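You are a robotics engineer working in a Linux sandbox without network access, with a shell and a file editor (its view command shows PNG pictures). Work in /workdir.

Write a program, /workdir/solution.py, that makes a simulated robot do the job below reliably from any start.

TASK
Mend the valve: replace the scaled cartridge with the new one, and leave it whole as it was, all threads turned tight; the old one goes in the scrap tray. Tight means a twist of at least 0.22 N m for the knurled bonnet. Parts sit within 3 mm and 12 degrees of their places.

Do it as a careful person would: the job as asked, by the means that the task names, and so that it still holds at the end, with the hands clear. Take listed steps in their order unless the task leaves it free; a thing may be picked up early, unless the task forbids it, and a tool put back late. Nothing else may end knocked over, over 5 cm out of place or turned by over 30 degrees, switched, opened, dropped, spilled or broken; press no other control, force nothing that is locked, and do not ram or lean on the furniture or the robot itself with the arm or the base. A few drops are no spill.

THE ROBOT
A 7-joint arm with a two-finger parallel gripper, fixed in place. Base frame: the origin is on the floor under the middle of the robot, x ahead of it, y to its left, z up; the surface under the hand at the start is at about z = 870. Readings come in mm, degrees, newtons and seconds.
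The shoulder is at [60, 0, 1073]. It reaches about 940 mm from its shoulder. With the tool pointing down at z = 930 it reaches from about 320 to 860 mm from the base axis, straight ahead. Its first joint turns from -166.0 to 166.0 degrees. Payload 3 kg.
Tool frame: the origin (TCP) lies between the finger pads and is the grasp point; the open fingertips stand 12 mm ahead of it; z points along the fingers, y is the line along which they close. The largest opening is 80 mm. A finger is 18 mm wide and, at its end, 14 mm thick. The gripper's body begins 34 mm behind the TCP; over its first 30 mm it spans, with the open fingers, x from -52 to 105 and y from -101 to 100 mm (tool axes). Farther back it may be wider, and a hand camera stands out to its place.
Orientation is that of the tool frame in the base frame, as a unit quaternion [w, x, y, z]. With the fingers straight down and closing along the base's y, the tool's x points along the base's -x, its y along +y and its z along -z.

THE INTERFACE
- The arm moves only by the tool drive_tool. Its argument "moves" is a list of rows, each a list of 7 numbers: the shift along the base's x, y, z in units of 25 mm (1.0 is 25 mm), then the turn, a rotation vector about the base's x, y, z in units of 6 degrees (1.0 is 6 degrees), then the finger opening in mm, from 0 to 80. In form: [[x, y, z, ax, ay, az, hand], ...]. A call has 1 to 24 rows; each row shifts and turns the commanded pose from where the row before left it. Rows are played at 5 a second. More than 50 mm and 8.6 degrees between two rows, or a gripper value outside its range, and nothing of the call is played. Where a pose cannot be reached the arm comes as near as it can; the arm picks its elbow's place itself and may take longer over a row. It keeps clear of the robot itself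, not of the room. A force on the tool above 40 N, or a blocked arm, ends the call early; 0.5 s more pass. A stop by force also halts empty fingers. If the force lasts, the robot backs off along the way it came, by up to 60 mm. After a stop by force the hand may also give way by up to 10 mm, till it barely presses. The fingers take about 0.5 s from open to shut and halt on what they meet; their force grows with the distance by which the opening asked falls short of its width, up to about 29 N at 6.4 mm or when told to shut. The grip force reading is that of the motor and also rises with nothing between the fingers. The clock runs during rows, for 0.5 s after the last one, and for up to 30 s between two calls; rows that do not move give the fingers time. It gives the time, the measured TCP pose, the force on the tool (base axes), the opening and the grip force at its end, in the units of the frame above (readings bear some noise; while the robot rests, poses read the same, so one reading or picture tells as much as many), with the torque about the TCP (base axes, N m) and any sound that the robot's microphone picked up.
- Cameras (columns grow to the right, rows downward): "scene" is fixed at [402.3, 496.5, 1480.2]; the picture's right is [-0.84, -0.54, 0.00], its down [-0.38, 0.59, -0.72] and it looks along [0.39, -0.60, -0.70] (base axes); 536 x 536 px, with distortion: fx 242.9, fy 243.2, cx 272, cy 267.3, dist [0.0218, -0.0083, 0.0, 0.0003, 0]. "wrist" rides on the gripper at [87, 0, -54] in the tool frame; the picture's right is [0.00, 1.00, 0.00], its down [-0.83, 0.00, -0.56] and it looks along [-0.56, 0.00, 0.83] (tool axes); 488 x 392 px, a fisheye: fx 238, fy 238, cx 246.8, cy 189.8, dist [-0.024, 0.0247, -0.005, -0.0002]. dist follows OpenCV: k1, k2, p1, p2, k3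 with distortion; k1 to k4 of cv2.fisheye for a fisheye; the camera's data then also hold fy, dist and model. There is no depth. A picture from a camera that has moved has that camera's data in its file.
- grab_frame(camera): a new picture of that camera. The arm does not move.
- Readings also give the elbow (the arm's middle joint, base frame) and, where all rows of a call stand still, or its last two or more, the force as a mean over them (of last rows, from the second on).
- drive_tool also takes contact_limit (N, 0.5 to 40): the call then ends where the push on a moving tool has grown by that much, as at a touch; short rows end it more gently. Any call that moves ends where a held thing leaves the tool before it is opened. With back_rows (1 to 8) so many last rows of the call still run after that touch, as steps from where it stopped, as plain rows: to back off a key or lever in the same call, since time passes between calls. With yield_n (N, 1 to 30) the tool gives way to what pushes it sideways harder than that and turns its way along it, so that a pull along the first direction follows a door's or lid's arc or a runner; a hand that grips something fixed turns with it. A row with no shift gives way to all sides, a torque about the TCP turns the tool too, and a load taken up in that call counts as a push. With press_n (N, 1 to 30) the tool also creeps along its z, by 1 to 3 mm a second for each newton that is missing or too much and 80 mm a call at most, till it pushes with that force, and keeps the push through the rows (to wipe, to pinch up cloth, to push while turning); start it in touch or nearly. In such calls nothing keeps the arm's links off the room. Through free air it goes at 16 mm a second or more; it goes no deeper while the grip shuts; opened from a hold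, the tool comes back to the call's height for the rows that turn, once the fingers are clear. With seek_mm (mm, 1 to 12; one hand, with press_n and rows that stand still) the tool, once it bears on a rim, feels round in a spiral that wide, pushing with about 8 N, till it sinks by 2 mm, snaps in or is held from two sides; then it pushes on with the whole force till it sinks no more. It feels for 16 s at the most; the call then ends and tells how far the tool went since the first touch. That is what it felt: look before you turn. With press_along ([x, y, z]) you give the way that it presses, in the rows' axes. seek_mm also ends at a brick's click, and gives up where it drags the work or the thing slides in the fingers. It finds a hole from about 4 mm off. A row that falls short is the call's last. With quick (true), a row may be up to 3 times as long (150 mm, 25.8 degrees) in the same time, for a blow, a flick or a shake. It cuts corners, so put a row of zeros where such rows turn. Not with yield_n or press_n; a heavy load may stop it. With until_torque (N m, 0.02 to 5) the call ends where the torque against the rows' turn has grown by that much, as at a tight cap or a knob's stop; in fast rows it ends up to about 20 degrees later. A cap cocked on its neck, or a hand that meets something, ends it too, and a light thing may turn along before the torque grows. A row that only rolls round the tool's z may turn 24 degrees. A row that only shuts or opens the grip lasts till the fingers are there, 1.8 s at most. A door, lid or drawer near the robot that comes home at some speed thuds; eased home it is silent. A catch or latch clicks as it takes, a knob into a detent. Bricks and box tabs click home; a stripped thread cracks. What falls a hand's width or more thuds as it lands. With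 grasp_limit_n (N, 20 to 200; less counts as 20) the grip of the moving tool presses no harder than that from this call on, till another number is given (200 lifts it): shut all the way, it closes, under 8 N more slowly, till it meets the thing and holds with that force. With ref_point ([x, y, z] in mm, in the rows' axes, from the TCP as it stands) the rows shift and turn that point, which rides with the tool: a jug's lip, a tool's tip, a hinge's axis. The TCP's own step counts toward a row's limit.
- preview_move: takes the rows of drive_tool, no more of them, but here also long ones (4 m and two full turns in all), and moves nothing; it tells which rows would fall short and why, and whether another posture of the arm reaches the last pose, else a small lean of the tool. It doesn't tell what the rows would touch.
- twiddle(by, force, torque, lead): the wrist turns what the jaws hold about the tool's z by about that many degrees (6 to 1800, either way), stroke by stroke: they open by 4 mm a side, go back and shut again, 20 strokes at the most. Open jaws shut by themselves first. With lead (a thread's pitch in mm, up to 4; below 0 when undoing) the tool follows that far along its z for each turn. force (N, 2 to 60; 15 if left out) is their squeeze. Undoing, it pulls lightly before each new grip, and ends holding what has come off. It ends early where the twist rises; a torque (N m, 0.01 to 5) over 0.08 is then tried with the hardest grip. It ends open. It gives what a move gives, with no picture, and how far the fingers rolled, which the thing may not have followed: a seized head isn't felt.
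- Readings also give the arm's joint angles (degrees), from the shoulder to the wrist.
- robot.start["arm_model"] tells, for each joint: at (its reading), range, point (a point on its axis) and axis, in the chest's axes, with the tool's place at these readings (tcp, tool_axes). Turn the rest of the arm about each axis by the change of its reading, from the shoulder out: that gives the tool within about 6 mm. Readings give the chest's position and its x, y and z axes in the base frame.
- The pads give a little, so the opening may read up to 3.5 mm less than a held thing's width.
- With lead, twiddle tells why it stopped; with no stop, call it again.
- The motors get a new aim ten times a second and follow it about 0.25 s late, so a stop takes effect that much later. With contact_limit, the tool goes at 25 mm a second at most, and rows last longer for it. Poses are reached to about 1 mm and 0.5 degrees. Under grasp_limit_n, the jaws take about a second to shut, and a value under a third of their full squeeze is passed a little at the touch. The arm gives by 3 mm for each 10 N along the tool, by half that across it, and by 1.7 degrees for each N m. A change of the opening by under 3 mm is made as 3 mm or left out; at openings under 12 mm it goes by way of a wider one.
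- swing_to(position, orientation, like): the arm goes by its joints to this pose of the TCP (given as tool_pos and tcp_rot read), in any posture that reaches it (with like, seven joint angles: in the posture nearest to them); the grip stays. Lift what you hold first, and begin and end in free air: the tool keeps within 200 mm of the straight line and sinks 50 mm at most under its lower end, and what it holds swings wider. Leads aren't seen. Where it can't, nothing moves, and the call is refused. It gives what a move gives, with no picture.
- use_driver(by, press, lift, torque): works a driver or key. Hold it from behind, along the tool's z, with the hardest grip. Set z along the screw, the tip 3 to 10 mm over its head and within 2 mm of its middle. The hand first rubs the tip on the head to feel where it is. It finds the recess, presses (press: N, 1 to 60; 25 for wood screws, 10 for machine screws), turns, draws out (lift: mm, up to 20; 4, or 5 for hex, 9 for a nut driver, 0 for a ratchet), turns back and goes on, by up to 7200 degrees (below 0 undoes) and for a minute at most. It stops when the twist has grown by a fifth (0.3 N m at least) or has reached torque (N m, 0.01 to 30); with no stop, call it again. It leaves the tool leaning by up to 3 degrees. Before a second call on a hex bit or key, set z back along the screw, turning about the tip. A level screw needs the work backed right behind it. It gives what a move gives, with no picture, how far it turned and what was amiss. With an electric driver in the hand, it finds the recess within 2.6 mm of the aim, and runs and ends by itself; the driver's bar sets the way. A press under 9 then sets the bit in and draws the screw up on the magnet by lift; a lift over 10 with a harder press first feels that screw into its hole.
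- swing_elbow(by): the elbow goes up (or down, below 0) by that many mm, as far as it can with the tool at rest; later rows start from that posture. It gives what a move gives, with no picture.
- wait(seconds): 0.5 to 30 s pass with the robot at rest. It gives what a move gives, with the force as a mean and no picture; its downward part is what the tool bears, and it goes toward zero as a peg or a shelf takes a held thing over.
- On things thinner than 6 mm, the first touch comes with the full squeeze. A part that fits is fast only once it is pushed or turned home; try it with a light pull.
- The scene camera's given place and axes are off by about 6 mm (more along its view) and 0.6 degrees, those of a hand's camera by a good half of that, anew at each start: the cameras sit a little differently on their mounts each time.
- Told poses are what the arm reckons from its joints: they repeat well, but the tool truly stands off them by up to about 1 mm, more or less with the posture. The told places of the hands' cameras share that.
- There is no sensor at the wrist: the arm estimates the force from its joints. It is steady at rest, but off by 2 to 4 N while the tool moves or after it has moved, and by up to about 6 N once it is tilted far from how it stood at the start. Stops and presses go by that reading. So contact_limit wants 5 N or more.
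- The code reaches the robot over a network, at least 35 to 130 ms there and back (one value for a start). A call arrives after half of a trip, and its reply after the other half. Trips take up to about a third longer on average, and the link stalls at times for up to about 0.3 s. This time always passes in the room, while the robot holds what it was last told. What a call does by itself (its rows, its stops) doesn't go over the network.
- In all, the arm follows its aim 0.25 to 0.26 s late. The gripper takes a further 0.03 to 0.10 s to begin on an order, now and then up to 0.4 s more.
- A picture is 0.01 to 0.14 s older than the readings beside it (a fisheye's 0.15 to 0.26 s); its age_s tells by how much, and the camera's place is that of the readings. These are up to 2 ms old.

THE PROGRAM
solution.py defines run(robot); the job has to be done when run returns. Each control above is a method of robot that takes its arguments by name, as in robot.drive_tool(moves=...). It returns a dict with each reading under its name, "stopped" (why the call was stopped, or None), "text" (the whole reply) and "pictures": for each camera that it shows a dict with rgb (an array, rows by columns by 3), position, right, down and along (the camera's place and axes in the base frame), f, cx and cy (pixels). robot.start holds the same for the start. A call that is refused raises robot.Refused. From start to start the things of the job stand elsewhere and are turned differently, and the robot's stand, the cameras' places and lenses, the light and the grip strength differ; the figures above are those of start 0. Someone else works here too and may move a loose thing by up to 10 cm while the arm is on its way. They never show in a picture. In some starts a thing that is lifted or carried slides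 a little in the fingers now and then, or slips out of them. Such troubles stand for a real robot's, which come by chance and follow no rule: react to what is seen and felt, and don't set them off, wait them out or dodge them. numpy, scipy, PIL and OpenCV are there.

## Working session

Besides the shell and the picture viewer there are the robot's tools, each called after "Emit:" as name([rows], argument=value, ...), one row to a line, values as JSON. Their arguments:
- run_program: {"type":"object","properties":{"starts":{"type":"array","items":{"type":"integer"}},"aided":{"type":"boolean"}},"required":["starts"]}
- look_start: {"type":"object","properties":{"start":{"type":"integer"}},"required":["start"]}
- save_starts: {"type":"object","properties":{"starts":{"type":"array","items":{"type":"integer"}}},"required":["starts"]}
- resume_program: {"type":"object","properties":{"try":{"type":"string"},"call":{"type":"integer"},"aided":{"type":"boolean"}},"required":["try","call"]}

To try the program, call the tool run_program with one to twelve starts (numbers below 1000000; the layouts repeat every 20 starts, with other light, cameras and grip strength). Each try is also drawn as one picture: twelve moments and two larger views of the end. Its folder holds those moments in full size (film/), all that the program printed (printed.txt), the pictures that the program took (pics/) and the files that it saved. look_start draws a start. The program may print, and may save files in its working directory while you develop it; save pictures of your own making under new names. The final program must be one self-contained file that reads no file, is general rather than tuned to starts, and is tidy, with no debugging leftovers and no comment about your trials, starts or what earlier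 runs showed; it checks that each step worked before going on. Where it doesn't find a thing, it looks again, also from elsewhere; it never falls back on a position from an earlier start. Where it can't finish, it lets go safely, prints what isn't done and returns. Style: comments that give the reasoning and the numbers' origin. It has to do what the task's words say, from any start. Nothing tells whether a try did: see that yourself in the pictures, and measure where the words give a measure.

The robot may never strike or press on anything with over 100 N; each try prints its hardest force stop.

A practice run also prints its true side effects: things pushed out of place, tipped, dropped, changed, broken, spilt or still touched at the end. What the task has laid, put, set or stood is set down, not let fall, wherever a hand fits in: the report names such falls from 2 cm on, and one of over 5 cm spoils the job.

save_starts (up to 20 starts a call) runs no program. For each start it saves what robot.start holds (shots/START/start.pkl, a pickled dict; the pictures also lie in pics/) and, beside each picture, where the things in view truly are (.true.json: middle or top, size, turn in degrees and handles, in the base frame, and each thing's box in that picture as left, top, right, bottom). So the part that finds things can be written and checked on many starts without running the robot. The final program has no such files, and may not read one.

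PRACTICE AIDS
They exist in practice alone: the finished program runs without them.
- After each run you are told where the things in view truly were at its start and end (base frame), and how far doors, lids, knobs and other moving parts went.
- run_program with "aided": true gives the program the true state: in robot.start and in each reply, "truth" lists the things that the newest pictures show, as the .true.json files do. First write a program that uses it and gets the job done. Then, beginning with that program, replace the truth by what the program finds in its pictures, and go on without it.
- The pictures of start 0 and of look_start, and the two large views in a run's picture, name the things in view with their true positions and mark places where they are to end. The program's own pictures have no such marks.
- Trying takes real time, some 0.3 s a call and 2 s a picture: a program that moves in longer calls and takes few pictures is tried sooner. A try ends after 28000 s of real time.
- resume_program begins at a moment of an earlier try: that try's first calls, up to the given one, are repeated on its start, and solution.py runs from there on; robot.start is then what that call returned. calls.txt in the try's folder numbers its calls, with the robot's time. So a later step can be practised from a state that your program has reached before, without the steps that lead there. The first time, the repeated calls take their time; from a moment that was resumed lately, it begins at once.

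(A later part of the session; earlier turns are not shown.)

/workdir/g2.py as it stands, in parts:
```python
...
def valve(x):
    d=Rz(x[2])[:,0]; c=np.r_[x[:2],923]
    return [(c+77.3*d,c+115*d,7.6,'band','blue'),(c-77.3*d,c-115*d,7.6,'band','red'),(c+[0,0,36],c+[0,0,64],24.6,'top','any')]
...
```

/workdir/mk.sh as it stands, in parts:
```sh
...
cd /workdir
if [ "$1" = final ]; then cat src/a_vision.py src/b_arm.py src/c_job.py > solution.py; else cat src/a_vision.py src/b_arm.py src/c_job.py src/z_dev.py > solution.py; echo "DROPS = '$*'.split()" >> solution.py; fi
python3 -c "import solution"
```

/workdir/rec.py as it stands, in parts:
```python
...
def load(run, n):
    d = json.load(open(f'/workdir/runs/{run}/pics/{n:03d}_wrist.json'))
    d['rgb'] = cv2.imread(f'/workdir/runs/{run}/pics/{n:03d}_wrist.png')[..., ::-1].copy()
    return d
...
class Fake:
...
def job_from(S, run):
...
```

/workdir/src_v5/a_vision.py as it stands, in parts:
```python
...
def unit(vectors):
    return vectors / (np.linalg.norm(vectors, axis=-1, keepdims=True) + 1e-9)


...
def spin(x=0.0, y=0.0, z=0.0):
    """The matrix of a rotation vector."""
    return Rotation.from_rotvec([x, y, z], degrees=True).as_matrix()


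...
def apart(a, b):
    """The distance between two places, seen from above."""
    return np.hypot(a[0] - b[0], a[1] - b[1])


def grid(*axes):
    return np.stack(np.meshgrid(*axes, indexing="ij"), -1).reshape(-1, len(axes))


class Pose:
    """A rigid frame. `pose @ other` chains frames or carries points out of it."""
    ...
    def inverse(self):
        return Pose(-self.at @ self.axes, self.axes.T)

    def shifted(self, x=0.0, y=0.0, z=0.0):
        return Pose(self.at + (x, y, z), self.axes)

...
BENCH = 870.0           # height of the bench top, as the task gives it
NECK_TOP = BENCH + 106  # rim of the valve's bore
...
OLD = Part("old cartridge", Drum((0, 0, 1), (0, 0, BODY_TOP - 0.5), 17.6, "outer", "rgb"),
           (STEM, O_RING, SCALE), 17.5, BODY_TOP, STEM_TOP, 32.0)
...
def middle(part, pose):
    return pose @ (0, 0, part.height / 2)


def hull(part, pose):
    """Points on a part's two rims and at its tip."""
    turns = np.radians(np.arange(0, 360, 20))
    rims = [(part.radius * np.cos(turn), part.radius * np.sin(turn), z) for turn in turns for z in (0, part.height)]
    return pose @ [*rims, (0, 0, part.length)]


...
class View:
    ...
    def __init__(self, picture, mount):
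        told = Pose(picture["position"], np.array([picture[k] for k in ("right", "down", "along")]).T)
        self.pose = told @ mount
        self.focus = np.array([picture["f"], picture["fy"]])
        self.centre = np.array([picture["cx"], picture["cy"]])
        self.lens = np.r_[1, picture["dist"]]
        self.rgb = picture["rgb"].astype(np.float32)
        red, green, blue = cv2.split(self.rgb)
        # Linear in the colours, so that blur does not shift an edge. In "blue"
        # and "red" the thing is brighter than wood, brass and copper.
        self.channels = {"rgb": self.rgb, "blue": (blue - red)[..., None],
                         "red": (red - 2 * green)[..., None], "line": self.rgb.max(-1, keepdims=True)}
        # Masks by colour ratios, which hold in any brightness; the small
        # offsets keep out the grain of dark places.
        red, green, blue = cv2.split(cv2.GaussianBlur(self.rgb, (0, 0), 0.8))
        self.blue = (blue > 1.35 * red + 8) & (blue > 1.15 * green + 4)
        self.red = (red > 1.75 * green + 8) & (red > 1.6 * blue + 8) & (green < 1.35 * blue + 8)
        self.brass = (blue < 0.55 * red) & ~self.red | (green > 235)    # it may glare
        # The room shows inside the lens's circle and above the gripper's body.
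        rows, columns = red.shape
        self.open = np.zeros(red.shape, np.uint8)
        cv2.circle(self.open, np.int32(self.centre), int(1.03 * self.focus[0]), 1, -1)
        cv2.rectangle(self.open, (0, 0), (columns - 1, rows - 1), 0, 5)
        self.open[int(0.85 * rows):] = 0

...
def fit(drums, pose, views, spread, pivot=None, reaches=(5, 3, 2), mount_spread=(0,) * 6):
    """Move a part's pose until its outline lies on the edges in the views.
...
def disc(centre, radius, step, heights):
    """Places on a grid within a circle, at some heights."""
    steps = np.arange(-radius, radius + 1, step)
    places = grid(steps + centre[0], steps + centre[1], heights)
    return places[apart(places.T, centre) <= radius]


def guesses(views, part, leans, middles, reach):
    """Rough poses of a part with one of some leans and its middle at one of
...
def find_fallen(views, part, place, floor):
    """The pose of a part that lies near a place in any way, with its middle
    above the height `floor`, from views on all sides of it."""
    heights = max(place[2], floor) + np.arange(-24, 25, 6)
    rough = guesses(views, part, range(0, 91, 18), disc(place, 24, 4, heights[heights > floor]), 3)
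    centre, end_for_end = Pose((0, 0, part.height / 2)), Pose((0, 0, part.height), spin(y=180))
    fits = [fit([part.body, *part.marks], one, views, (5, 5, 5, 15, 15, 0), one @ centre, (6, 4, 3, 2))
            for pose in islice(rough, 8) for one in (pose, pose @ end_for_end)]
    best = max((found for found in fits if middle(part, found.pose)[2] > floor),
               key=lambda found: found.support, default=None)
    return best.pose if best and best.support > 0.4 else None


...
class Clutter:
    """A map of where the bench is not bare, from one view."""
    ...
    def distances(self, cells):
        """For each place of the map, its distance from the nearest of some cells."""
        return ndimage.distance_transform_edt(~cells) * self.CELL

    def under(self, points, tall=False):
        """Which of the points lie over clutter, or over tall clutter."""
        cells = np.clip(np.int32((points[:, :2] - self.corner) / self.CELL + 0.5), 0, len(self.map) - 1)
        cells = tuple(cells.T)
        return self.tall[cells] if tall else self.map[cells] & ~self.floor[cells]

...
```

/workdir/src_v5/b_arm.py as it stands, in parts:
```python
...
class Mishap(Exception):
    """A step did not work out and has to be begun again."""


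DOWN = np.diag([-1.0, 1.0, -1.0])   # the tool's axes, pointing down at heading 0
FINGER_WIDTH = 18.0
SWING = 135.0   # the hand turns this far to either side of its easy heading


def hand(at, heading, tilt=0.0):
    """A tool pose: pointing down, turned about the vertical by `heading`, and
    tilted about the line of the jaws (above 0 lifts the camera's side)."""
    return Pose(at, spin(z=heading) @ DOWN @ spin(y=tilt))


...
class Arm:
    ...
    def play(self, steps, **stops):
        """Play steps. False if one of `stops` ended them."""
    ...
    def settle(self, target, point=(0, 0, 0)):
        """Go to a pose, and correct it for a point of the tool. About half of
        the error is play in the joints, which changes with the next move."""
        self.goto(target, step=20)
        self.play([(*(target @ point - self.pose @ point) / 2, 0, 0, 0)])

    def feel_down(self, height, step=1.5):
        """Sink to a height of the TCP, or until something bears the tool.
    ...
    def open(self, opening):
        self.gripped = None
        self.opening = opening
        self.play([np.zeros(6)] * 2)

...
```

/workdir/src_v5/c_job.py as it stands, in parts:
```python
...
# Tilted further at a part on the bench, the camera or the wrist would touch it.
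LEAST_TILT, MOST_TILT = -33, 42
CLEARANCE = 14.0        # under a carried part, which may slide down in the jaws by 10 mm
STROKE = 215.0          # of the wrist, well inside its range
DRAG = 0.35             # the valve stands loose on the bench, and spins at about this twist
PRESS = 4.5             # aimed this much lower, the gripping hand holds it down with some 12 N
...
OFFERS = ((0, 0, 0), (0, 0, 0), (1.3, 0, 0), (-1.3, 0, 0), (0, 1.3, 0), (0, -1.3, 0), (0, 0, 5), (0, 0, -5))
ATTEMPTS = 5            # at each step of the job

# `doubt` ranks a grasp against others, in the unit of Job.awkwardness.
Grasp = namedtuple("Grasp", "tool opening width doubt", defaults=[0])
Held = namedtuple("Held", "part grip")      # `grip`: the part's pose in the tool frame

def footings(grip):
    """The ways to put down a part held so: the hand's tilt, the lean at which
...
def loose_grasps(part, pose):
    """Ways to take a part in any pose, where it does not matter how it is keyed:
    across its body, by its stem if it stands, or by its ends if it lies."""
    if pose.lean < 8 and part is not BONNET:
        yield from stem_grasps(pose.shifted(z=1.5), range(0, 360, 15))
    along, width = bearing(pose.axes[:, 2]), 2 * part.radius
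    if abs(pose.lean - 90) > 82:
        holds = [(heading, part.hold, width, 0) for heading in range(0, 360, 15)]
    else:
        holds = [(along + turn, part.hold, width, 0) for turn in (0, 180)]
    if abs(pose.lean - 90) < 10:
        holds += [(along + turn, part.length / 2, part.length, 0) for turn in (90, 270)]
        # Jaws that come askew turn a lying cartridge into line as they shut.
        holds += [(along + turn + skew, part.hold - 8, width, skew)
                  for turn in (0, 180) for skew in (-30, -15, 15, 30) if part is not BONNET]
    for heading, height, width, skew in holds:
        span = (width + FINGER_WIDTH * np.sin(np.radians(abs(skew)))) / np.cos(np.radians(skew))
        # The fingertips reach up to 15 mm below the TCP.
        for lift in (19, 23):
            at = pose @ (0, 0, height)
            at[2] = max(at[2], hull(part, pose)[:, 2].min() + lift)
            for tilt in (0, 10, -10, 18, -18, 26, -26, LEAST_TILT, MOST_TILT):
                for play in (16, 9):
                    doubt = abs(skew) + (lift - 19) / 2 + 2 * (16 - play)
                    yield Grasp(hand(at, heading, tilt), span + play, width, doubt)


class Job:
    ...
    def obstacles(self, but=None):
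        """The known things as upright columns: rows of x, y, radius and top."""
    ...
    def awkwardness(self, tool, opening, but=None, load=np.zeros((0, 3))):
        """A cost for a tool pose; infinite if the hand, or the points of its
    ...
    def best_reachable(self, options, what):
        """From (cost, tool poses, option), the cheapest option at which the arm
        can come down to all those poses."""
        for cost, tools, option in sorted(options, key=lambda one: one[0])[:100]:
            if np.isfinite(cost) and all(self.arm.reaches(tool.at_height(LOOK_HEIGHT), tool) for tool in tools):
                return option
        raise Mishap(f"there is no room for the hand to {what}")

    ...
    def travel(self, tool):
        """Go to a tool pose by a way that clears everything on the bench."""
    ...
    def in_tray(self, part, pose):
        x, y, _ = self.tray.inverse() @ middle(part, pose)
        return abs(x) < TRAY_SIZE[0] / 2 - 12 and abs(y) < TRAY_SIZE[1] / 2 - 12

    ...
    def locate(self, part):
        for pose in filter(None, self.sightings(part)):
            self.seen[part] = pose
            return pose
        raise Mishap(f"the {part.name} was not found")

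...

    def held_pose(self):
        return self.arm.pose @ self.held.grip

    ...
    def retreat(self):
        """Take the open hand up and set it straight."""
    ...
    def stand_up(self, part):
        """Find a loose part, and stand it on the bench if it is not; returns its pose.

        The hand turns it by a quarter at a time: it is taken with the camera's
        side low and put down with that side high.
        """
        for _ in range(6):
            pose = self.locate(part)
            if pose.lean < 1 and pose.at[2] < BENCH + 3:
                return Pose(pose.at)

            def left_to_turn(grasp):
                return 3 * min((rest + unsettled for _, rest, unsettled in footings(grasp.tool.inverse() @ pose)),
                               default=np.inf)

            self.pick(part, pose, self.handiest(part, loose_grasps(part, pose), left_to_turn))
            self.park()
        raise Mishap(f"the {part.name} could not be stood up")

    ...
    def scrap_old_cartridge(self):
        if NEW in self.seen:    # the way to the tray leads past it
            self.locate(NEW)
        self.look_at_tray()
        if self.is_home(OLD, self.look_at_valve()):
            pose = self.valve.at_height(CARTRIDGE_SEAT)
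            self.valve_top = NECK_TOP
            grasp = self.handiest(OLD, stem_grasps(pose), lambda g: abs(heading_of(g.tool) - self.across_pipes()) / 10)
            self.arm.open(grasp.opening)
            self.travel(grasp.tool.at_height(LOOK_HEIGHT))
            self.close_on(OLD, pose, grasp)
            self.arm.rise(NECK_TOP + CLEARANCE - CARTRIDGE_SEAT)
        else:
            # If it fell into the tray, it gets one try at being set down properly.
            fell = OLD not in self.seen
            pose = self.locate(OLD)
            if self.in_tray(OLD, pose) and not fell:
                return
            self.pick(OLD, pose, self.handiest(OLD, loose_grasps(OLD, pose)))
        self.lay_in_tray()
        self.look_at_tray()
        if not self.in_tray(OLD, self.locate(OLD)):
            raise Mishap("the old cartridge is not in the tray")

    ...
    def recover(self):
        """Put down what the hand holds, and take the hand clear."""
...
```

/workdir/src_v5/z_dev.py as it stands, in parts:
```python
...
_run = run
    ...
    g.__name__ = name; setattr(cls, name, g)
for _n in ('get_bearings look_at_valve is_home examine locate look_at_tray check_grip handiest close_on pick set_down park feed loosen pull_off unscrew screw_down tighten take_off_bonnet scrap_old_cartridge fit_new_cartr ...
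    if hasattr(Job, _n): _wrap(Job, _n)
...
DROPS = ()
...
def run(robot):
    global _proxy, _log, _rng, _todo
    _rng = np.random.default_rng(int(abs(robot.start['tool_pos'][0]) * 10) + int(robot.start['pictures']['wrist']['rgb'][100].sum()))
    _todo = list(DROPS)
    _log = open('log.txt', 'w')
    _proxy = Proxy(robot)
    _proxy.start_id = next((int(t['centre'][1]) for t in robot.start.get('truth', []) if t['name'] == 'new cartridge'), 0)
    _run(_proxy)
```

```bash
cd /workdir && python3 - <<'EOF'
import re
p='src/c_job.py'; s=open(p).read()

s=s.replace('''ATTEMPTS = 5            # at each step of the job
''','''ATTEMPTS = 5            # at each step of the job
# A part rolls half as far as the fingertips on it move. After this much they
# have run off it: they are 18 mm wide, and start 6 mm behind its crest.
ROLL = 22.0
''')

s=s.replace('''    def held_pose(self):
''','''    def way_out(self, part, pose, way):
        """How often a lying part has to be rolled one way until the hand has room for it."""
        x, y, radius, _ = self.obstacles(part).T
        to_edge = self.clutter.distances(self.clutter.floor)
        for count in range(1, 5):
            there = pose.shifted(*(count * ROLL * way))
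            points = hull(part, there)
            # It may run on by itself, so it is kept well off the bench's edge.
            if np.min(np.hypot(points[:, :1] - x, points[:, 1:2] - y) - radius) < -4 \\
                    or to_edge[self.clutter.cells(points + 50 * way)].min() < 10:
                break
            if any(self.awkwardness(grasp.tool, grasp.opening, part) < ROOMY for grasp in loose_grasps(part, there)):
                return count
        return np.inf

    def roll_out(self, part, pose):
        """Roll a lying part out of a corner, under the tips of the shut fingers."""
        across = unit(np.cross(pose.axes[:, 2], (0, 0, 1)))
        options = []
        for way in (across, -across):
            count = self.way_out(part, pose, way)
            touch = middle(part, pose) + (0, 0, part.radius - 1) - 6 * way
            for heading in range(0, 360, 15 if np.isfinite(count) else 360):
                for tilt in TILTS:
                    tool = hand(touch, heading, tilt)
                    # Tilted, the fingertips touch with their lower edge.
                    tool = tool @ Pose((np.sign(tilt) * FINGER_WIDTH / 2, 0, -12))
                    ends = [tool.shifted(z=-2), tool.shifted(z=-2).shifted(*(2 * ROLL * way))]
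                    cost = sum(self.awkwardness(end, 0, part) for end in ends)
                    options.append((100 * count + cost, ends, (tool, way)))
        tool, way = self.best_reachable(options, f"take the {part.name}")
        self.arm.open(0)
        self.travel(tool.shifted(z=18))
        self.arm.settle(tool.shifted(z=10))
        self.arm.feel_down(tool.at[2] - 4)
        self.arm.play([(*(way * ROLL / 5), 0, 0, 0)] * 10, contact_limit=20)
        self.seen[part] = pose.shifted(*(ROLL * way))
        self.retreat()

    def held_pose(self):
''')
s=s.replace("for tilt in (0, 10, -10, 18, -18, 26, -26, LEAST_TILT, MOST_TILT):","for tilt in TILTS:")
s=s.replace('''LEAST_TILT, MOST_TILT = -33, 42
''','''LEAST_TILT, MOST_TILT = -33, 42
TILTS = (0, 10, -10, 18, -18, 26, -26, LEAST_TILT, MOST_TILT)
ROOMY = 250             # a hand pose that is more awkward than this is a tight fit
''')
open(p,'w').write(s)
p='src/a_vision.py'; s=open(p).read()
s=s.replace('''    def under(self, points, tall=False):
        """Which of the points lie over clutter, or over tall clutter."""
        cells = np.clip(np.int32((points[:, :2] - self.corner) / self.CELL + 0.5), 0, len(self.map) - 1)
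        cells = tuple(cells.T)
''','''    def cells(self, points):
        return tuple(np.clip(np.int32((points[:, :2] - self.corner) / self.CELL + 0.5), 0, len(self.map) - 1).T)

    def under(self, points, tall=False):
        """Which of the points lie over clutter, or over tall clutter."""
        cells = self.cells(points)
''')
open(p,'w').write(s)
EOF
cat src/a_vision.py src/b_arm.py src/c_job.py > cand.py
cat > t45.py <<'EOF'
import os; os.environ['OMP_NUM_THREADS']=os.environ['OPENBLAS_NUM_THREADS']='1'
import rec, numpy as np, cand as S, pickle, time, sys
J=pickle.load(open('jobs.pkl','rb'))
def job_of(run):
    d=J[run]; j=S.Job(rec.Fake()); j.valve=j.axis=S.Pose(*d['valve']); j.tray=S.Pose(*d['tray']); j.seen={S.NEW:S.Pose(d['new'])}
    j.clutter=S.Clutter.__new__(S.Clutter); j.clutter.__dict__=d['clutter']; j.valve_top=S.NECK_TOP; j.mount=S.Pose(*d['mount'])
    return j
if __name__=='__main__':
    j=job_of('040_start224'); j.seen[S.NEW]=S.Pose((598,363,870))
    pose=S.Pose((566.2,291.4,887.5),S.spin(z=-15.5)@S.spin(y=90))@S.Pose((0,0,-21))
    t=time.time(); c=[j.awkwardness(g.tool,g.opening,S.OLD) for g in S.loose_grasps(S.OLD,pose)]; print(len(c),min(c),time.time()-t)
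    a=S.unit(np.cross(pose.axes[:,2],(0,0,1)))
    for w in (a,-a):
        t=time.time(); print(w,j.way_out(S.OLD,pose,w),time.time()-t)
        for k in range(1,5): print('  ',k,min(j.awkwardness(g.tool,g.opening,S.OLD) for g in S.loose_grasps(S.OLD,pose.shifted(*(k*22*w)))))
    del j.seen[S.NEW]; j.valve_top=S.CARTRIDGE_SEAT+S.STEM_TOP
    for k in range(0,5): print('  ',k,min(j.awkwardness(g.tool,g.opening,S.OLD) for g in S.loose_grasps(S.OLD,pose.shifted(*(-k*22*a)))))
EOF
python3 t45.py
```

```text
432 inf 0.6422059535980225
[-0.26723838 -0.96363045  0.        ] inf 0.002491474151611328
   1 inf
   2 inf
   3 inf
   4 inf
[ 0.26723838  0.96363045 -0.        ] inf 1.160597562789917
   1 inf
   2 inf
   3 inf
   4 inf
   0 inf
   1 443.81075498034465
   2 34.736185846721526
   3 18.218356076637157
   4 3.369685557260795
```

```bash
cd /workdir && cat t42.out; cat > t46.py <<'EOF'
from t45 import *
import collections
rng=np.random.default_rng(int(sys.argv[1]))
def best(j,P,pose,need_footing):
    b=np.inf
    for g in S.loose_grasps(P,pose):
        c=j.awkwardness(g.tool,g.opening,P)
        if c<b and (not need_footing or any(True for _ in S.footings(g.tool.inverse()@pose))): b=c
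    return b
def sample(j,P,a,b):
    x,y,r,_=j.obstacles(P).T
    while True:
        c=a+(b-a)*rng.uniform(0,1)+np.r_[rng.normal(0,35,2),0]; c[2]=S.BENCH+17.5
        pose=S.Pose(c,S.spin(z=rng.uniform(0,360))@S.spin(y=90))@S.Pose((0,0,-21))
        pts=np.vstack([S.hull(P,pose),c])
        if np.min(np.hypot(pts[:,:1]-x,pts[:,1:2]-y)-r)<0 or j.clutter.floor[j.clutter.cells(c[None])][0]: continue
        if j.in_tray(P,pose): pose=pose.shifted(z=4)
        return pose
def cls(j,P,pose,f=False):
    b=best(j,P,pose,f)
    if b<S.ROOMY: return 'roomy'
    a=S.unit(np.cross(pose.axes[:,2],(0,0,1)))
    n=min(j.way_out(P,pose,w) for w in (a,-a))
    return ('tight' if np.isfinite(b) else 'none')+('+roll%d'%n if np.isfinite(n) else '')
C=collections.Counter(); t0=time.time(); out=[]
while time.time()-t0<500:
    run=list(J)[rng.integers(len(J))]; j=job_of(run)
    if sys.argv[2]=='old':
        pose=sample(j,S.OLD,j.valve.at,j.tray.at); k=cls(j,S.OLD,pose)
        if k!='roomy':
            del j.seen[S.NEW]; j.valve_top=S.CARTRIDGE_SEAT+S.STEM_TOP; k=(k,cls(j,S.OLD,pose))
        C[bool(j.in_tray(S.OLD,pose)),k]+=1
    else:
        n=j.seen.pop(S.NEW); j.seen[S.OLD]=j.tray
        pose=sample(j,S.NEW,j.valve.at,n.at); k=cls(j,S.NEW,pose,True); C[k]+=1
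    out.append((run,pose.at,pose.axes,k))
pickle.dump(out,open(f'mc_{sys.argv[2]}.pkl','wb'))
for k,v in C.most_common(): print(k,v)
EOF
python3 t46.py 1 old; cat t42.out
```

```text
194
(False, 'roomy') 153
(False, ('tight+roll1', 'roomy')) 23
(True, 'roomy') 13
(False, ('none', 'roomy')) 13
(False, ('none+roll2', 'roomy')) 11
(False, ('none+roll1', 'none+roll1')) 10
(True, ('none+roll1', 'none+roll1')) 8
(False, ('none+roll2', 'none+roll2')) 7
(False, ('none+roll1', 'roomy')) 7
(True, ('none+roll3', 'none+roll3')) 5
(False, ('none+roll3', 'roomy')) 5
(True, ('none+roll4', 'none+roll4')) 5
(False, ('none', 'none')) 5
(False, ('none+roll3', 'none+roll3')) 3
(False, ('none', 'none+roll1')) 3
(True, ('none+roll4', 'none+roll3')) 3
(True, ('none+roll2', 'none+roll2')) 3
(False, ('none+roll2', 'none+roll1')) 3
(False, ('none+roll4', 'roomy')) 2
(False, ('tight', 'roomy')) 2
(False, ('tight+roll1', 'tight+roll1')) 2
(False, ('tight+roll2', 'roomy')) 2
(False, ('none+roll4', 'none+roll4')) 2
(False, ('tight+roll2', 'tight+roll2')) 2
(False, ('none+roll1', 'tight+roll1')) 2
(True, ('none+roll2', 'none+roll1')) 2
(False, ('tight+roll3', 'tight+roll3')) 1
(True, ('none+roll3', 'none+roll2')) 1
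(False, ('tight+roll3', 'roomy')) 1
(True, ('none', 'none+roll4')) 1
(False, ('none+roll3', 'tight+roll1')) 1
(False, ('none+roll4', 'none+roll3')) 1
(False, ('tight+roll2', 'tight+roll1')) 1
(True, ('none+roll3', 'none+roll1')) 1
(False, ('none+roll2', 'tight+roll1')) 1
(False, ('tight+roll1', 'none+roll2')) 1
(False, ('tight+roll1', 'none')) 1
(True, ('tight+roll1', 'tight+roll1')) 1
(True, ('none+roll1', 'roomy')) 1
194
```

```bash
cd /workdir && sed -i 's/<500/<300/' t46.py && python3 t46.py 2 new; cat t42.out
```

```text
roomy 451
tight+roll1 25
none+roll1 12
none 7
tight 4
none+roll2 3
none+roll3 2
tight+roll2 1
none+roll4 1
194
```

```bash
cd /workdir && for i in $(seq 56); do [ -f fallen.pkl ] && break; sleep 10; done; cat t42.out; ps aux | grep t42 | head
```

```text
194
194
agent    10430  0.0  0.0   4320  2632 ?        S    21:18   0:00 grep t42
```

```bash
cd /workdir && cat > t47.py <<'EOF'
import pickle,numpy as np,final_v2 as S,collections
R=pickle.load(open('fallen.pkl','rb'))
PARTS={p.name:p for p in (S.OLD,S.NEW,S.BONNET)}
def pick(res,floor,P,n):
    c=[(s,S.Pose(a,x),k) for k,m in n.items() for pair in res[k][:m] for s,a,x in pair]
    c=[q for q in c if S.middle(P,q[1])[2]>floor]
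    return max(c,key=lambda q:q[0],default=(0,None,None))
def verdict(P,t,place,s,pose,thr=0.4):
    there=S.apart(t['centre'],place)<36
    if s<=thr: return 'miss' if there else 'ok-none'
    c=pose@(0,0,P.length/2); e=np.linalg.norm(c-t['centre']); dl=abs(pose.lean-t['tilt'])
    return 'ok' if e<5 and dl<12 else 'WRONG'
strategies={'old':dict(free=8),'all':dict(free=8,lying=5,standing=2),'f6l3s1':dict(free=6,lying=3,standing=1),'f8l3':dict(free=8,lying=3),'f6l4':dict(free=6,lying=4)}
for name,n in strategies.items():
    C=collections.Counter()
    for (run,pn,place,pics),t,floor,res in R:
        P=PARTS[pn]; s,pose,k=pick(res,floor,P,n); C[pn[0],verdict(P,t,place,s,pose)]+=1
    print(name,sorted(C.items()))
for (run,pn,place,pics),t,floor,res in R:
    P=PARTS[pn]; o=[]
    for n in ('old','all'):
        s,pose,k=pick(res,floor,P,strategies[n]); o.append((verdict(P,t,place,s,pose),round(s,2),k,pose and np.round(pose@(0,0,P.length/2)).tolist(),pose and round(pose.lean)))
    if any(x[0] in('miss','WRONG') for x in o): print(run,pn[0],pics[0],place,t['centre'],t['tilt'],*o)
EOF
python3 t47.py | sed 's/np.float32//g; s/, /,/g' | cut -c1-230
```

```text
old [(('b','WRONG'),1),(('b','miss'),4),(('b','ok'),29),(('b','ok-none'),9),(('n','miss'),2),(('n','ok'),75),(('n','ok-none'),5),(('o','WRONG'),19),(('o','miss'),3),(('o','ok'),32),(('o','ok-none'),15)]
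all [(('b','WRONG'),2),(('b','miss'),3),(('b','ok'),29),(('b','ok-none'),9),(('n','miss'),2),(('n','ok'),75),(('n','ok-none'),5),(('o','WRONG'),13),(('o','miss'),3),(('o','ok'),38),(('o','ok-none'),15)]
f6l3s1 [(('b','WRONG'),2),(('b','miss'),3),(('b','ok'),29),(('b','ok-none'),9),(('n','miss'),2),(('n','ok'),75),(('n','ok-none'),5),(('o','WRONG'),14),(('o','miss'),3),(('o','ok'),37),(('o','ok-none'),15)]
f8l3 [(('b','WRONG'),2),(('b','miss'),3),(('b','ok'),29),(('b','ok-none'),9),(('n','miss'),2),(('n','ok'),75),(('n','ok-none'),5),(('o','WRONG'),14),(('o','miss'),3),(('o','ok'),37),(('o','ok-none'),15)]
f6l4 [(('b','WRONG'),2),(('b','miss'),3),(('b','ok'),29),(('b','ok-none'),9),(('n','miss'),2),(('n','ok'),75),(('n','ok-none'),5),(('o','WRONG'),14),(('o','miss'),3),(('o','ok'),37),(('o','ok-none'),15)]
021_start0 o 12 [1029.  344.  890.] [670.0,278.0,895.0] 82 ('WRONG',0.62,'free',[1052.0,345.0,900.0],126) ('WRONG',0.62,'free',[1052.0,345.0,900.0],126)
021_start0 o 17 [983. 331. 893.] [670.0,278.0,895.0] 82 ('WRONG',0.48,'free',[1013.0,329.0,910.0],30) ('WRONG',0.48,'free',[1013.0,329.0,910.0],30)
021_start0 o 22 [901. 312. 890.] [670.0,278.0,895.0] 82 ('WRONG',0.56,'free',[876.0,301.0,908.0],159) ('WRONG',0.56,'free',[876.0,301.0,908.0],159)
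021_start0 o 27 [911. 306. 909.] [670.0,278.0,895.0] 82 ('WRONG',0.51,'free',[893.0,302.0,912.0],52) ('WRONG',0.51,'free',[893.0,302.0,912.0],52)
021_start0 o 32 [885. 300. 912.] [670.0,278.0,895.0] 82 ('WRONG',0.53,'free',[880.0,302.0,902.0],123) ('WRONG',0.53,'free',[880.0,302.0,902.0],123)
021_start1 o 12 [982. 358. 890.] [605.0,400.0,886.0] 90 ('WRONG',0.56,'free',[972.0,329.0,924.0],51) ('WRONG',0.56,'free',[972.0,329.0,924.0],51)
021_start1 o 17 [962. 326. 935.] [605.0,400.0,886.0] 90 ('WRONG',0.54,'free',[952.0,338.0,949.0],89) ('WRONG',0.54,'free',[952.0,338.0,949.0],89)
021_start1 o 22 [932. 347. 901.] [605.0,400.0,886.0] 90 ('WRONG',0.45,'free',[954.0,347.0,911.0],32) ('WRONG',0.47,'lying',[904.0,333.0,894.0],83)
021_start1 o 27 [950. 346. 903.] [605.0,400.0,886.0] 90 ('WRONG',0.4,'free',[928.0,341.0,901.0],89) ('WRONG',0.4,'free',[928.0,341.0,901.0],89)
021_start2 o 19 [604. 231. 957.] [601.0,315.0,900.0] 0 ('WRONG',0.4,'free',[607.0,224.0,976.0],160) ('WRONG',0.4,'free',[607.0,224.0,976.0],160)
021_start3 o 14 [977. 348. 891.] [592.0,424.0,887.0] 90 ('WRONG',0.54,'free',[1013.0,348.0,906.0],123) ('WRONG',0.54,'free',[1013.0,348.0,906.0],123)
021_start3 o 19 [1020.  336.  902.] [592.0,424.0,887.0] 90 ('WRONG',0.52,'free',[1012.0,344.0,907.0],121) ('WRONG',0.52,'free',[1012.0,344.0,907.0],121)
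021_start3 o 24 [1022.  336.  898.] [592.0,424.0,887.0] 90 ('WRONG',0.56,'free',[1022.0,343.0,900.0],123) ('WRONG',0.56,'free',[1022.0,343.0,900.0],123)
022_start16 o 21 [556. 181. 966.] [554.0,175.0,972.0] 0 ('miss',0.26,'free',[565.0,167.0,993.0],57) ('miss',0.26,'free',[565.0,167.0,993.0],57)
022_start16 o 40 [554. 172. 972.] [554.0,175.0,972.0] 0 ('miss',0.25,'free',[552.0,165.0,994.0],51) ('miss',0.25,'free',[552.0,165.0,994.0],51)
022_start4 n 35 [656. 231. 972.] [657.0,226.0,972.0] 0 ('miss',0.21,'free',[649.0,216.0,999.0],37) ('miss',0.21,'free',[649.0,216.0,999.0],37)
022_start5 b 13 [ 615.  223. 1027.] [604.0,225.0,1027.0] 0 ('miss',0,None,None,None) ('miss',0,None,None,None)
022_start5 o 21 [598. 223. 972.] [603.0,225.0,972.0] 0 ('miss',0.38,'free',[604.0,226.0,975.0],160) ('miss',0.38,'free',[604.0,226.0,975.0],160)
022_start5 n 32 [531. 320. 900.] [531.0,319.0,900.0] 0 ('miss',0,None,None,None) ('miss',0,None,None,None)
025_start2 o 23 [652. 446. 894.] [645.0,450.0,886.0] 90 ('WRONG',0.42,'free',[635.0,467.0,872.0],132) ('ok',0.58,'lying',[647.0,452.0,889.0],90)
025_start2 o 31 [642. 454. 902.] [645.0,450.0,886.0] 90 ('WRONG',0.41,'free',[651.0,448.0,889.0],102) ('ok',0.58,'lying',[647.0,452.0,888.0],90)
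025_start2 o 39 [643. 454. 888.] [645.0,450.0,886.0] 90 ('WRONG',0.41,'free',[651.0,448.0,891.0],100) ('ok',0.61,'lying',[647.0,452.0,889.0],90)
025_start2 o 97 [627. 405. 888.] [623.0,404.0,899.0] 94 ('WRONG',0.52,'free',[623.0,406.0,905.0],91) ('ok',0.58,'lying',[625.0,405.0,903.0],92)
025_start2 o 104 [619. 400. 907.] [616.0,415.0,897.0] 93 ('WRONG',0.45,'free',[614.0,418.0,897.0],158) ('ok',0.49,'lying',[616.0,418.0,897.0],94)
025_start2 o 111 [620. 420. 902.] [616.0,415.0,897.0] 93 ('WRONG',0.49,'free',[618.0,415.0,910.0],32) ('ok',0.53,'lying',[618.0,417.0,900.0],90)
030_start104 b 86 [707. 141. 902.] [715.0,138.0,891.0] 180 ('WRONG',0.67,'free',[709.0,140.0,887.0],178) ('WRONG',0.67,'standing',[709.0,140.0,886.0],178)
030_start111 b 72 [ 561. -124.  886.] [554.0,-118.0,896.0] 90 ('miss',0,None,None,None) ('miss',0,None,None,None)
030_start111 b 88 [ 561. -124.  886.] [554.0,-118.0,896.0] 90 ('miss',0,None,None,None) ('miss',0,None,None,None)
030_start111 b 108 [ 561. -124.  886.] [547.0,-108.0,895.0] 90 ('miss',0.39,'free',[555.0,-119.0,898.0],90) ('WRONG',0.41,'lying',[555.0,-119.0,898.0],90)
```

```bash
cd /workdir && python3 - <<'EOF'
p='src/a_vision.py'; s=open(p).read()
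s=s.replace('''    centre, end_for_end = Pose((0, 0, part.height / 2)), Pose((0, 0, part.height), spin(y=180))
    fits = [fit([part.body, *part.marks], one, views, (5, 5, 5, 15, 15, 0), one @ centre, (6, 4, 3, 2))
            for pose in islice(rough, 8) for one in (pose, pose @ end_for_end)]
''','''    # Most often it lies flat, on the bench or 4 mm higher in the tray. Among all
    # poses, those that follow the edges of its shadow can crowd that one out.
    flat = guesses(views, part, [90], disc(place, 24, 3, [BENCH + 2 + part.radius]), 2)
    centre, end_for_end = Pose((0, 0, part.height / 2)), Pose((0, 0, part.height), spin(y=180))
    fits = [fit([part.body, *part.marks], one, views, (5, 5, 5, 15, 15, 0), one @ centre, (6, 4, 3, 2))
            for pose in (*islice(rough, 8), *islice(flat, 5)) for one in (pose, pose @ end_for_end)]
''')
open(p,'w').write(s)

p='src/c_job.py'; s=open(p).read()
a=s.index('    def way_out(self'); b=s.index('    def held_pose(self)')
s=s[:a]+'''    def has_room(self, part, pose):
        return any(self.awkwardness(grasp.tool, grasp.opening, part) < ROOMY for grasp in loose_grasps(part, pose))

    def rolls_needed(self, part, pose, way):
        """How often a lying part has to be rolled one way until the hand has room for it."""
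        x, y, radius, _ = self.obstacles(part).T
        for count in range(1, 5):
            pose = pose.shifted(*ROLL * way)
            points = hull(part, pose)
            # It may graze what it lay against. It may also run on by itself, so
            # the bench's edge has to be 60 mm further off.
            if np.min(np.hypot(points[:, :1] - x, points[:, 1:2] - y) - radius) < -4 \\
                    or self.clutter.floor[self.clutter.cells(points + 60 * way)].any():
                break
            if self.has_room(part, pose):
                return count
        return np.inf

    def roll(self, part, pose):
        """Roll a lying part a little towards more room, under the tips of the shut fingers."""
        across = unit(np.cross(pose.axes[:, 2], (0, 0, 1)))
        options = []
        for way in (across, -across):
            count = self.rolls_needed(part, pose, way)
            touch = middle(part, pose) + (0, 0, part.radius - 1) - 6 * way
            for heading, tilt in grid(range(0, 360, 15), TILTS):
                # Tilted, the fingertips touch with their lower edge.
                tool = hand(touch, heading, tilt) @ Pose((np.sign(tilt) * FINGER_WIDTH / 2, 0, -12))
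                ends = [tool, tool.shifted(*2 * ROLL * way)]
                options.append((100 * count + sum(self.awkwardness(end, 0, part) for end in ends), ends, (tool, way)))
        tool, way = self.best_reachable(options, f"roll the {part.name}")
        self.arm.open(0)
        self.travel(tool.shifted(z=18))
        self.arm.settle(tool.shifted(z=10))
        self.arm.feel_down(tool.at[2] - 4)
        self.arm.play([(*ROLL / 5 * way, 0, 0, 0)] * 10, contact_limit=20)
        self.seen[part] = pose.shifted(*ROLL * way)
        self.retreat()

    def roll_out(self, part, pose):
        """Get a part that lies in a corner out to where the hand has room, as
        far as that can be done; returns its pose then."""
        for _ in range(6):
            if abs(pose.lean - 90) > 10 or self.has_room(part, pose):
                break
            try:
                self.roll(part, pose)
            except NoRoom:
                break
            pose = self.locate(part)
        return pose

'''+s[b:]
s=s.replace('''raise Mishap(f"there is no room for the hand to {what}")''','''raise NoRoom(f"there is no room for the hand to {what}")''')
s=s.replace('''            if pose.lean < 1 and pose.at[2] < BENCH + 3:
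                return Pose(pose.at)

''','''            if pose.lean < 1 and pose.at[2] < BENCH + 3:
                return Pose(pose.at)
            pose = self.roll_out(part, pose)

''')
s=s.replace('''                return
            self.pick(OLD, pose,''','''                return
            pose = self.roll_out(OLD, pose)
            self.pick(OLD, pose,''')
open(p,'w').write(s)
p='src/b_arm.py'; s=open(p).read()
s=s.replace('''    """A step did not work out and has to be begun again."""

''','''    """A step did not work out and has to be begun again."""


class NoRoom(Mishap):
    """The hand does not fit in, or the arm does not reach, in any of the ways tried."""

''')
open(p,'w').write(s)

p='src/z_dev.py'; s=open(p).read()
s=s.replace("check_scrap lay_in_tray'","check_scrap lay_in_tray roll roll_out rolls_needed'")
s=s.replace('''    _run(_proxy)''','''    for m in DROPS:
        if m.startswith('R='):
            sys.path.insert(0, '/workdir'); import rec, types
            S = types.SimpleNamespace(**globals())
            old = rec.job_from(S, m[2:])
            def get_bearings(self):
                for k in 'valve axis mount overviews clutter tray seen'.split(): setattr(self, k, getattr(old, k))
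                self.arm.opening = min(80, round(robot.start['grip_width']))
                if 'out' in DROPS: self.valve_top = NECK_TOP
                self.recover()
            def take_off_bonnet(self): pass
            Job.get_bearings, Job.take_off_bonnet = get_bearings, take_off_bonnet
    if 'nobonnet' in DROPS:
        def put_on_bonnet(self): pass
        Job.put_on_bonnet = put_on_bonnet
    _run(_proxy)''')
open(p,'w').write(s)
EOF
./mk.sh R=040_start224 out nobonnet && grep -n "1 *1.0 s" runs/040_start224/calls.txt | head -1; sed -n 97,105p runs/040_start224/calls.txt
```

```text
97 143.5 s drive_tool
98 143.7 s preview_move
99 145.0 s drive_tool
100 146.2 s drive_tool
101 147.2 s drive_tool
102 148.4 s drive_tool
103 149.8 s drive_tool
104 149.9 s grab_frame
105 151.4 s drive_tool
```

Emit:
resume_program(try="040_start224", call=104, aided=true)

```text
start 224: the program ran to its end; ended at 1057 s after 409 calls; force stops 0; side effects: none; picture: runs/041_start224/film.png
truly, at the start (base frame, mm): new cartridge middle [609.0, 330.0, 900.0], turned -98.0 degrees; knurled bonnet middle [655.0, 225.0, 973.0], turned -90.0 degrees; scaled cartridge middle [654.0, 225.0, 972.0], turned -90.0 degrees; tray top [545.0, 438.0, 874.0], turned -91.0 degrees; stone sample middle [571.0, -62.0, 878.0], turned -90.0 degrees; flood light head middle [808.0, -95.0, 1023.0], turned to 0.0 degrees (shut 0.0, open 60.0); stone sample middle [570.0, 69.0, 878.0], turned -96.0 degrees; hammer middle [770.0, -350.0, 886.0], turned -175.0 degrees
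truly, at the end (base frame, mm): new cartridge middle [655.0, 226.0, 972.0], turned -90.0 degrees; knurled bonnet middle [744.0, 97.0, 884.0], turned -39.0 degrees; scaled cartridge middle [672.0, 391.0, 887.0], turned -105.0 degrees; tray top [545.0, 438.0, 874.0], turned -91.0 degrees; shower valve middle [656.0, 225.0, 920.0], turned -90.0 degrees; scrap tray middle [545.0, 438.0, 881.0], turned -91.0 degrees; canvas drop cloth middle [767.0, 445.0, 891.0], its own corners [[745.0, 453.0, 872.0], [823.0, 321.0, 871.0], [761.0, 394.0, 929.0], [662.0, 581.0, 872.0]], 17% lying open; shower valve leaflet middle [994.0, 432.0, 1003.0], turned -92.0 degrees
truly, parts that move: flood light head turns from 0 (shut) to 60 (open) degrees: 0 at the start, 0 to 2.6 on the way, 2.6 at the end; island cabinet drawer slides from 0 (shut) to 400 (open) mm: 0 at the start, 0 to 0 on the way, 0 at the end; drawer cabinet drawer slides from 0 (shut) to 400 (open) mm: 0 at the start, 0 to 0 on the way, 0 at the end; flood light switch turns from 0 (shut) to 50 (open) degrees: -0 at the start, -0 to -0 on the way, -0 at the end
Trouble: there is no room for the hand to take the old cartridge.
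Trouble: there is no room for the hand to take the old cartridge.
Trouble: there is no room for the hand to take the old cartridge.
Trouble: there is no room for the hand to take the old cartridge.
Trouble: there is no room for the hand to take the old cartridge.
Trouble: there is no room for the hand to reach into the tray.
Trouble: there is no room for the hand to reach into the tray.
Trouble: there is no room for the hand to reach into the tray.
Trouble: there is no room for the hand to reach into the tray.
Trouble: there is no room for the hand to reach into the tray.
Not done: put the old cartridge in the tray.
```

```bash
cd /workdir && grep -v "fit find" runs/041_start224/log.txt | grep -n -E '^(>>|<<|!!)' | grep -v -E 'look_at_valve|is_home|height_on_valve|look_at_tray|recover|>> locate|>> examine|<< examine' | sed 's/, /,/g' | cut -c1-190 | head -120
```

```text
1:>> get_bearings
2:<< calibrate Fit(<[655.7,225.3,870.0] yaw 180.0 lean 0.0> sup 0.75)
4:<< get_bearings None valve <[655.7,225.3,870.0] yaw 180.0 lean 0.0> mount [-2.3 -1.4  1.6]
10:>> scrap_old_cartridge
33:<< locate <[600.6,358.7,870.0] yaw -130.1 lean 0.0> 
76:<< locate <[546.1,297.1,887.5] yaw -14.8 lean 90.0> 
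77:>> roll_out old cartridge <[546.1,297.1,887.5] yaw -14.8 lean 90.0>
78:>> roll old cartridge <[546.1,297.1,887.5] yaw -14.8 lean 90.0>
79:>> rolls_needed old cartridge <[546.1,297.1,887.5] yaw -14.8 lean 90.0> [-0.0,-1.0,0.0]
80:<< rolls_needed inf 
81:>> rolls_needed old cartridge <[546.1,297.1,887.5] yaw -14.8 lean 90.0> [0.0,1.0,-0.0]
82:<< rolls_needed inf 
83:!! roll there is no room for the hand to roll the old cartridge
84:<< roll_out <[546.1,297.1,887.5] yaw -14.8 lean 90.0> 
85:>> handiest old cartridge .
86:!! handiest there is no room for the hand to take the old cartridge
87:!! scrap_old_cartridge there is no room for the hand to take the old cartridge
93:>> scrap_old_cartridge
98:<< locate <[600.2,359.0,870.1] yaw 0.0 lean 0.0> 
120:<< locate <[545.8,297.2,887.5] yaw -15.6 lean 90.0> 
121:>> roll_out old cartridge <[545.8,297.2,887.5] yaw -15.6 lean 90.0>
122:>> roll old cartridge <[545.8,297.2,887.5] yaw -15.6 lean 90.0>
123:>> rolls_needed old cartridge <[545.8,297.2,887.5] yaw -15.6 lean 90.0> [-0.0,-1.0,0.0]
124:<< rolls_needed inf 
125:>> rolls_needed old cartridge <[545.8,297.2,887.5] yaw -15.6 lean 90.0> [0.0,1.0,-0.0]
126:<< rolls_needed inf 
127:!! roll there is no room for the hand to roll the old cartridge
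128:<< roll_out <[545.8,297.2,887.5] yaw -15.6 lean 90.0> 
129:>> handiest old cartridge .
130:!! handiest there is no room for the hand to take the old cartridge
131:!! scrap_old_cartridge there is no room for the hand to take the old cartridge
137:>> scrap_old_cartridge
142:<< locate <[600.2,359.0,870.2] yaw 0.0 lean 0.0> 
164:<< locate <[545.9,297.1,887.5] yaw -15.4 lean 90.0> 
165:>> roll_out old cartridge <[545.9,297.1,887.5] yaw -15.4 lean 90.0>
166:>> roll old cartridge <[545.9,297.1,887.5] yaw -15.4 lean 90.0>
167:>> rolls_needed old cartridge <[545.9,297.1,887.5] yaw -15.4 lean 90.0> [-0.0,-1.0,0.0]
168:<< rolls_needed inf 
169:>> rolls_needed old cartridge <[545.9,297.1,887.5] yaw -15.4 lean 90.0> [0.0,1.0,-0.0]
170:<< rolls_needed inf 
171:!! roll there is no room for the hand to roll the old cartridge
172:<< roll_out <[545.9,297.1,887.5] yaw -15.4 lean 90.0> 
173:>> handiest old cartridge .
174:!! handiest there is no room for the hand to take the old cartridge
175:!! scrap_old_cartridge there is no room for the hand to take the old cartridge
181:>> scrap_old_cartridge
186:<< locate <[600.2,359.0,870.3] yaw 0.0 lean 0.0> 
208:<< locate <[546.0,297.3,887.5] yaw -15.9 lean 90.0> 
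209:>> roll_out old cartridge <[546.0,297.3,887.5] yaw -15.9 lean 90.0>
210:>> roll old cartridge <[546.0,297.3,887.5] yaw -15.9 lean 90.0>
211:>> rolls_needed old cartridge <[546.0,297.3,887.5] yaw -15.9 lean 90.0> [-0.0,-1.0,0.0]
212:<< rolls_needed inf 
213:>> rolls_needed old cartridge <[546.0,297.3,887.5] yaw -15.9 lean 90.0> [0.0,1.0,-0.0]
214:<< rolls_needed inf 
215:!! roll there is no room for the hand to roll the old cartridge
216:<< roll_out <[546.0,297.3,887.5] yaw -15.9 lean 90.0> 
217:>> handiest old cartridge .
218:!! handiest there is no room for the hand to take the old cartridge
219:!! scrap_old_cartridge there is no room for the hand to take the old cartridge
225:>> scrap_old_cartridge
230:<< locate <[600.1,359.0,870.4] yaw 0.0 lean 0.0> 
252:<< locate <[546.0,297.2,887.5] yaw -15.6 lean 90.0> 
253:>> roll_out old cartridge <[546.0,297.2,887.5] yaw -15.6 lean 90.0>
254:>> roll old cartridge <[546.0,297.2,887.5] yaw -15.6 lean 90.0>
255:>> rolls_needed old cartridge <[546.0,297.2,887.5] yaw -15.6 lean 90.0> [-0.0,-1.0,0.0]
256:<< rolls_needed inf 
257:>> rolls_needed old cartridge <[546.0,297.2,887.5] yaw -15.6 lean 90.0> [0.0,1.0,-0.0]
258:<< rolls_needed inf 
259:!! roll there is no room for the hand to roll the old cartridge
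260:<< roll_out <[546.0,297.2,887.5] yaw -15.6 lean 90.0> 
261:>> handiest old cartridge .
262:!! handiest there is no room for the hand to take the old cartridge
263:!! scrap_old_cartridge there is no room for the hand to take the old cartridge
269:>> fit_new_cartridge
276:>> stand_up new cartridge
280:<< locate <[600.8,359.2,870.5] yaw 0.0 lean 0.0> 
281:<< stand_up <[600.8,359.2,870.5] yaw 0.0 lean 0.0> 
284:>> handiest new cartridge . .
285:<< handiest Grasp<[600.8,359.2,926.0] yaw 147.0 lean 180.0> h -33 
286:>> pick new cartridge <[600.8,359.2,870.5] yaw 147.0 lean 0.0> Grasp<[600.8,359.2,926.0] yaw 147.0 lean 180.0> h -33
292:>> close_on new cartridge <[600.8,359.2,870.5] yaw 147.0 lean 0.0> Grasp<[600.8,359.2,926.0] yaw 147.0 lean 180.0> h -33
297:<< close_on None grip <[-0.6,-0.0,55.5] yaw -0.4 lean 179.9>[-0.002  0.    -1.   ] part <[600.5,358.7,870.5] yaw 147.0 lean 0.0>
300:>> check_grip .
304:<< check_grip None grip <[-1.4,-0.0,55.3] yaw -0.4 lean 179.8>[ 0.004  0.001 -1.   ] part <[601.9,358.2,878.1] yaw 147.0 lean 0.4>
305:<< pick None 
306:>> bring_over_valve 0
310:>> check_grip .
314:<< check_grip None grip <[-0.5,-0.8,54.5] yaw -0.4 lean 178.7>[-0.021  0.007 -1.   ] part <[655.3,226.3,990.7] yaw -179.5 lean 1.6>
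316:<< bring_over_valve None valve <[656.4,225.2,870.0] yaw -179.7 lean 0.0>
317:>> feed <[656.4,225.2,942.0] yaw -179.7 lean 0.0> 976.00 11
323:<< feed None 
334:<< fit_new_cartridge None 
335:>> scrap_old_cartridge
357:<< locate <[545.7,297.1,887.5] yaw -15.1 lean 90.0> 
358:>> roll_out old cartridge <[545.7,297.1,887.5] yaw -15.1 lean 90.0>
359:>> roll old cartridge <[545.7,297.1,887.5] yaw -15.1 lean 90.0>
360:>> rolls_needed old cartridge <[545.7,297.1,887.5] yaw -15.1 lean 90.0> [-0.0,-1.0,0.0]
361:<< rolls_needed inf 
362:>> rolls_needed old cartridge <[545.7,297.1,887.5] yaw -15.1 lean 90.0> [0.0,1.0,-0.0]
363:<< rolls_needed 2 
374:<< roll None 
386:<< locate <[546.5,297.6,887.5] yaw -15.0 lean 90.0> 
387:>> roll old cartridge <[546.5,297.6,887.5] yaw -15.0 lean 90.0>
388:>> rolls_needed old cartridge <[546.5,297.6,887.5] yaw -15.0 lean 90.0> [-0.0,-1.0,0.0]
389:<< rolls_needed inf 
390:>> rolls_needed old cartridge <[546.5,297.6,887.5] yaw -15.0 lean 90.0> [0.0,1.0,-0.0]
391:<< rolls_needed 2 
402:<< roll None 
414:<< locate <[548.4,302.4,887.5] yaw -14.5 lean 90.0> 
415:>> roll old cartridge <[548.4,302.4,887.5] yaw -14.5 lean 90.0>
416:>> rolls_needed old cartridge <[548.4,302.4,887.5] yaw -14.5 lean 90.0> [-0.0,-1.0,0.0]
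417:<< rolls_needed inf 
418:>> rolls_needed old cartridge <[548.4,302.4,887.5] yaw -14.5 lean 90.0> [0.0,1.0,-0.0]
419:<< rolls_needed 1 
430:<< roll None 
442:<< locate <[552.6,318.7,887.5] yaw -14.0 lean 90.0> 
443:>> roll old cartridge <[552.6,318.7,887.5] yaw -14.0 lean 90.0>
444:>> rolls_needed old cartridge <[552.6,318.7,887.5] yaw -14.0 lean 90.0> [-0.0,-1.0,0.0]
445:<< rolls_needed inf 
446:>> rolls_needed old cartridge <[552.6,318.7,887.5] yaw -14.0 lean 90.0> [0.0,1.0,-0.0]
```

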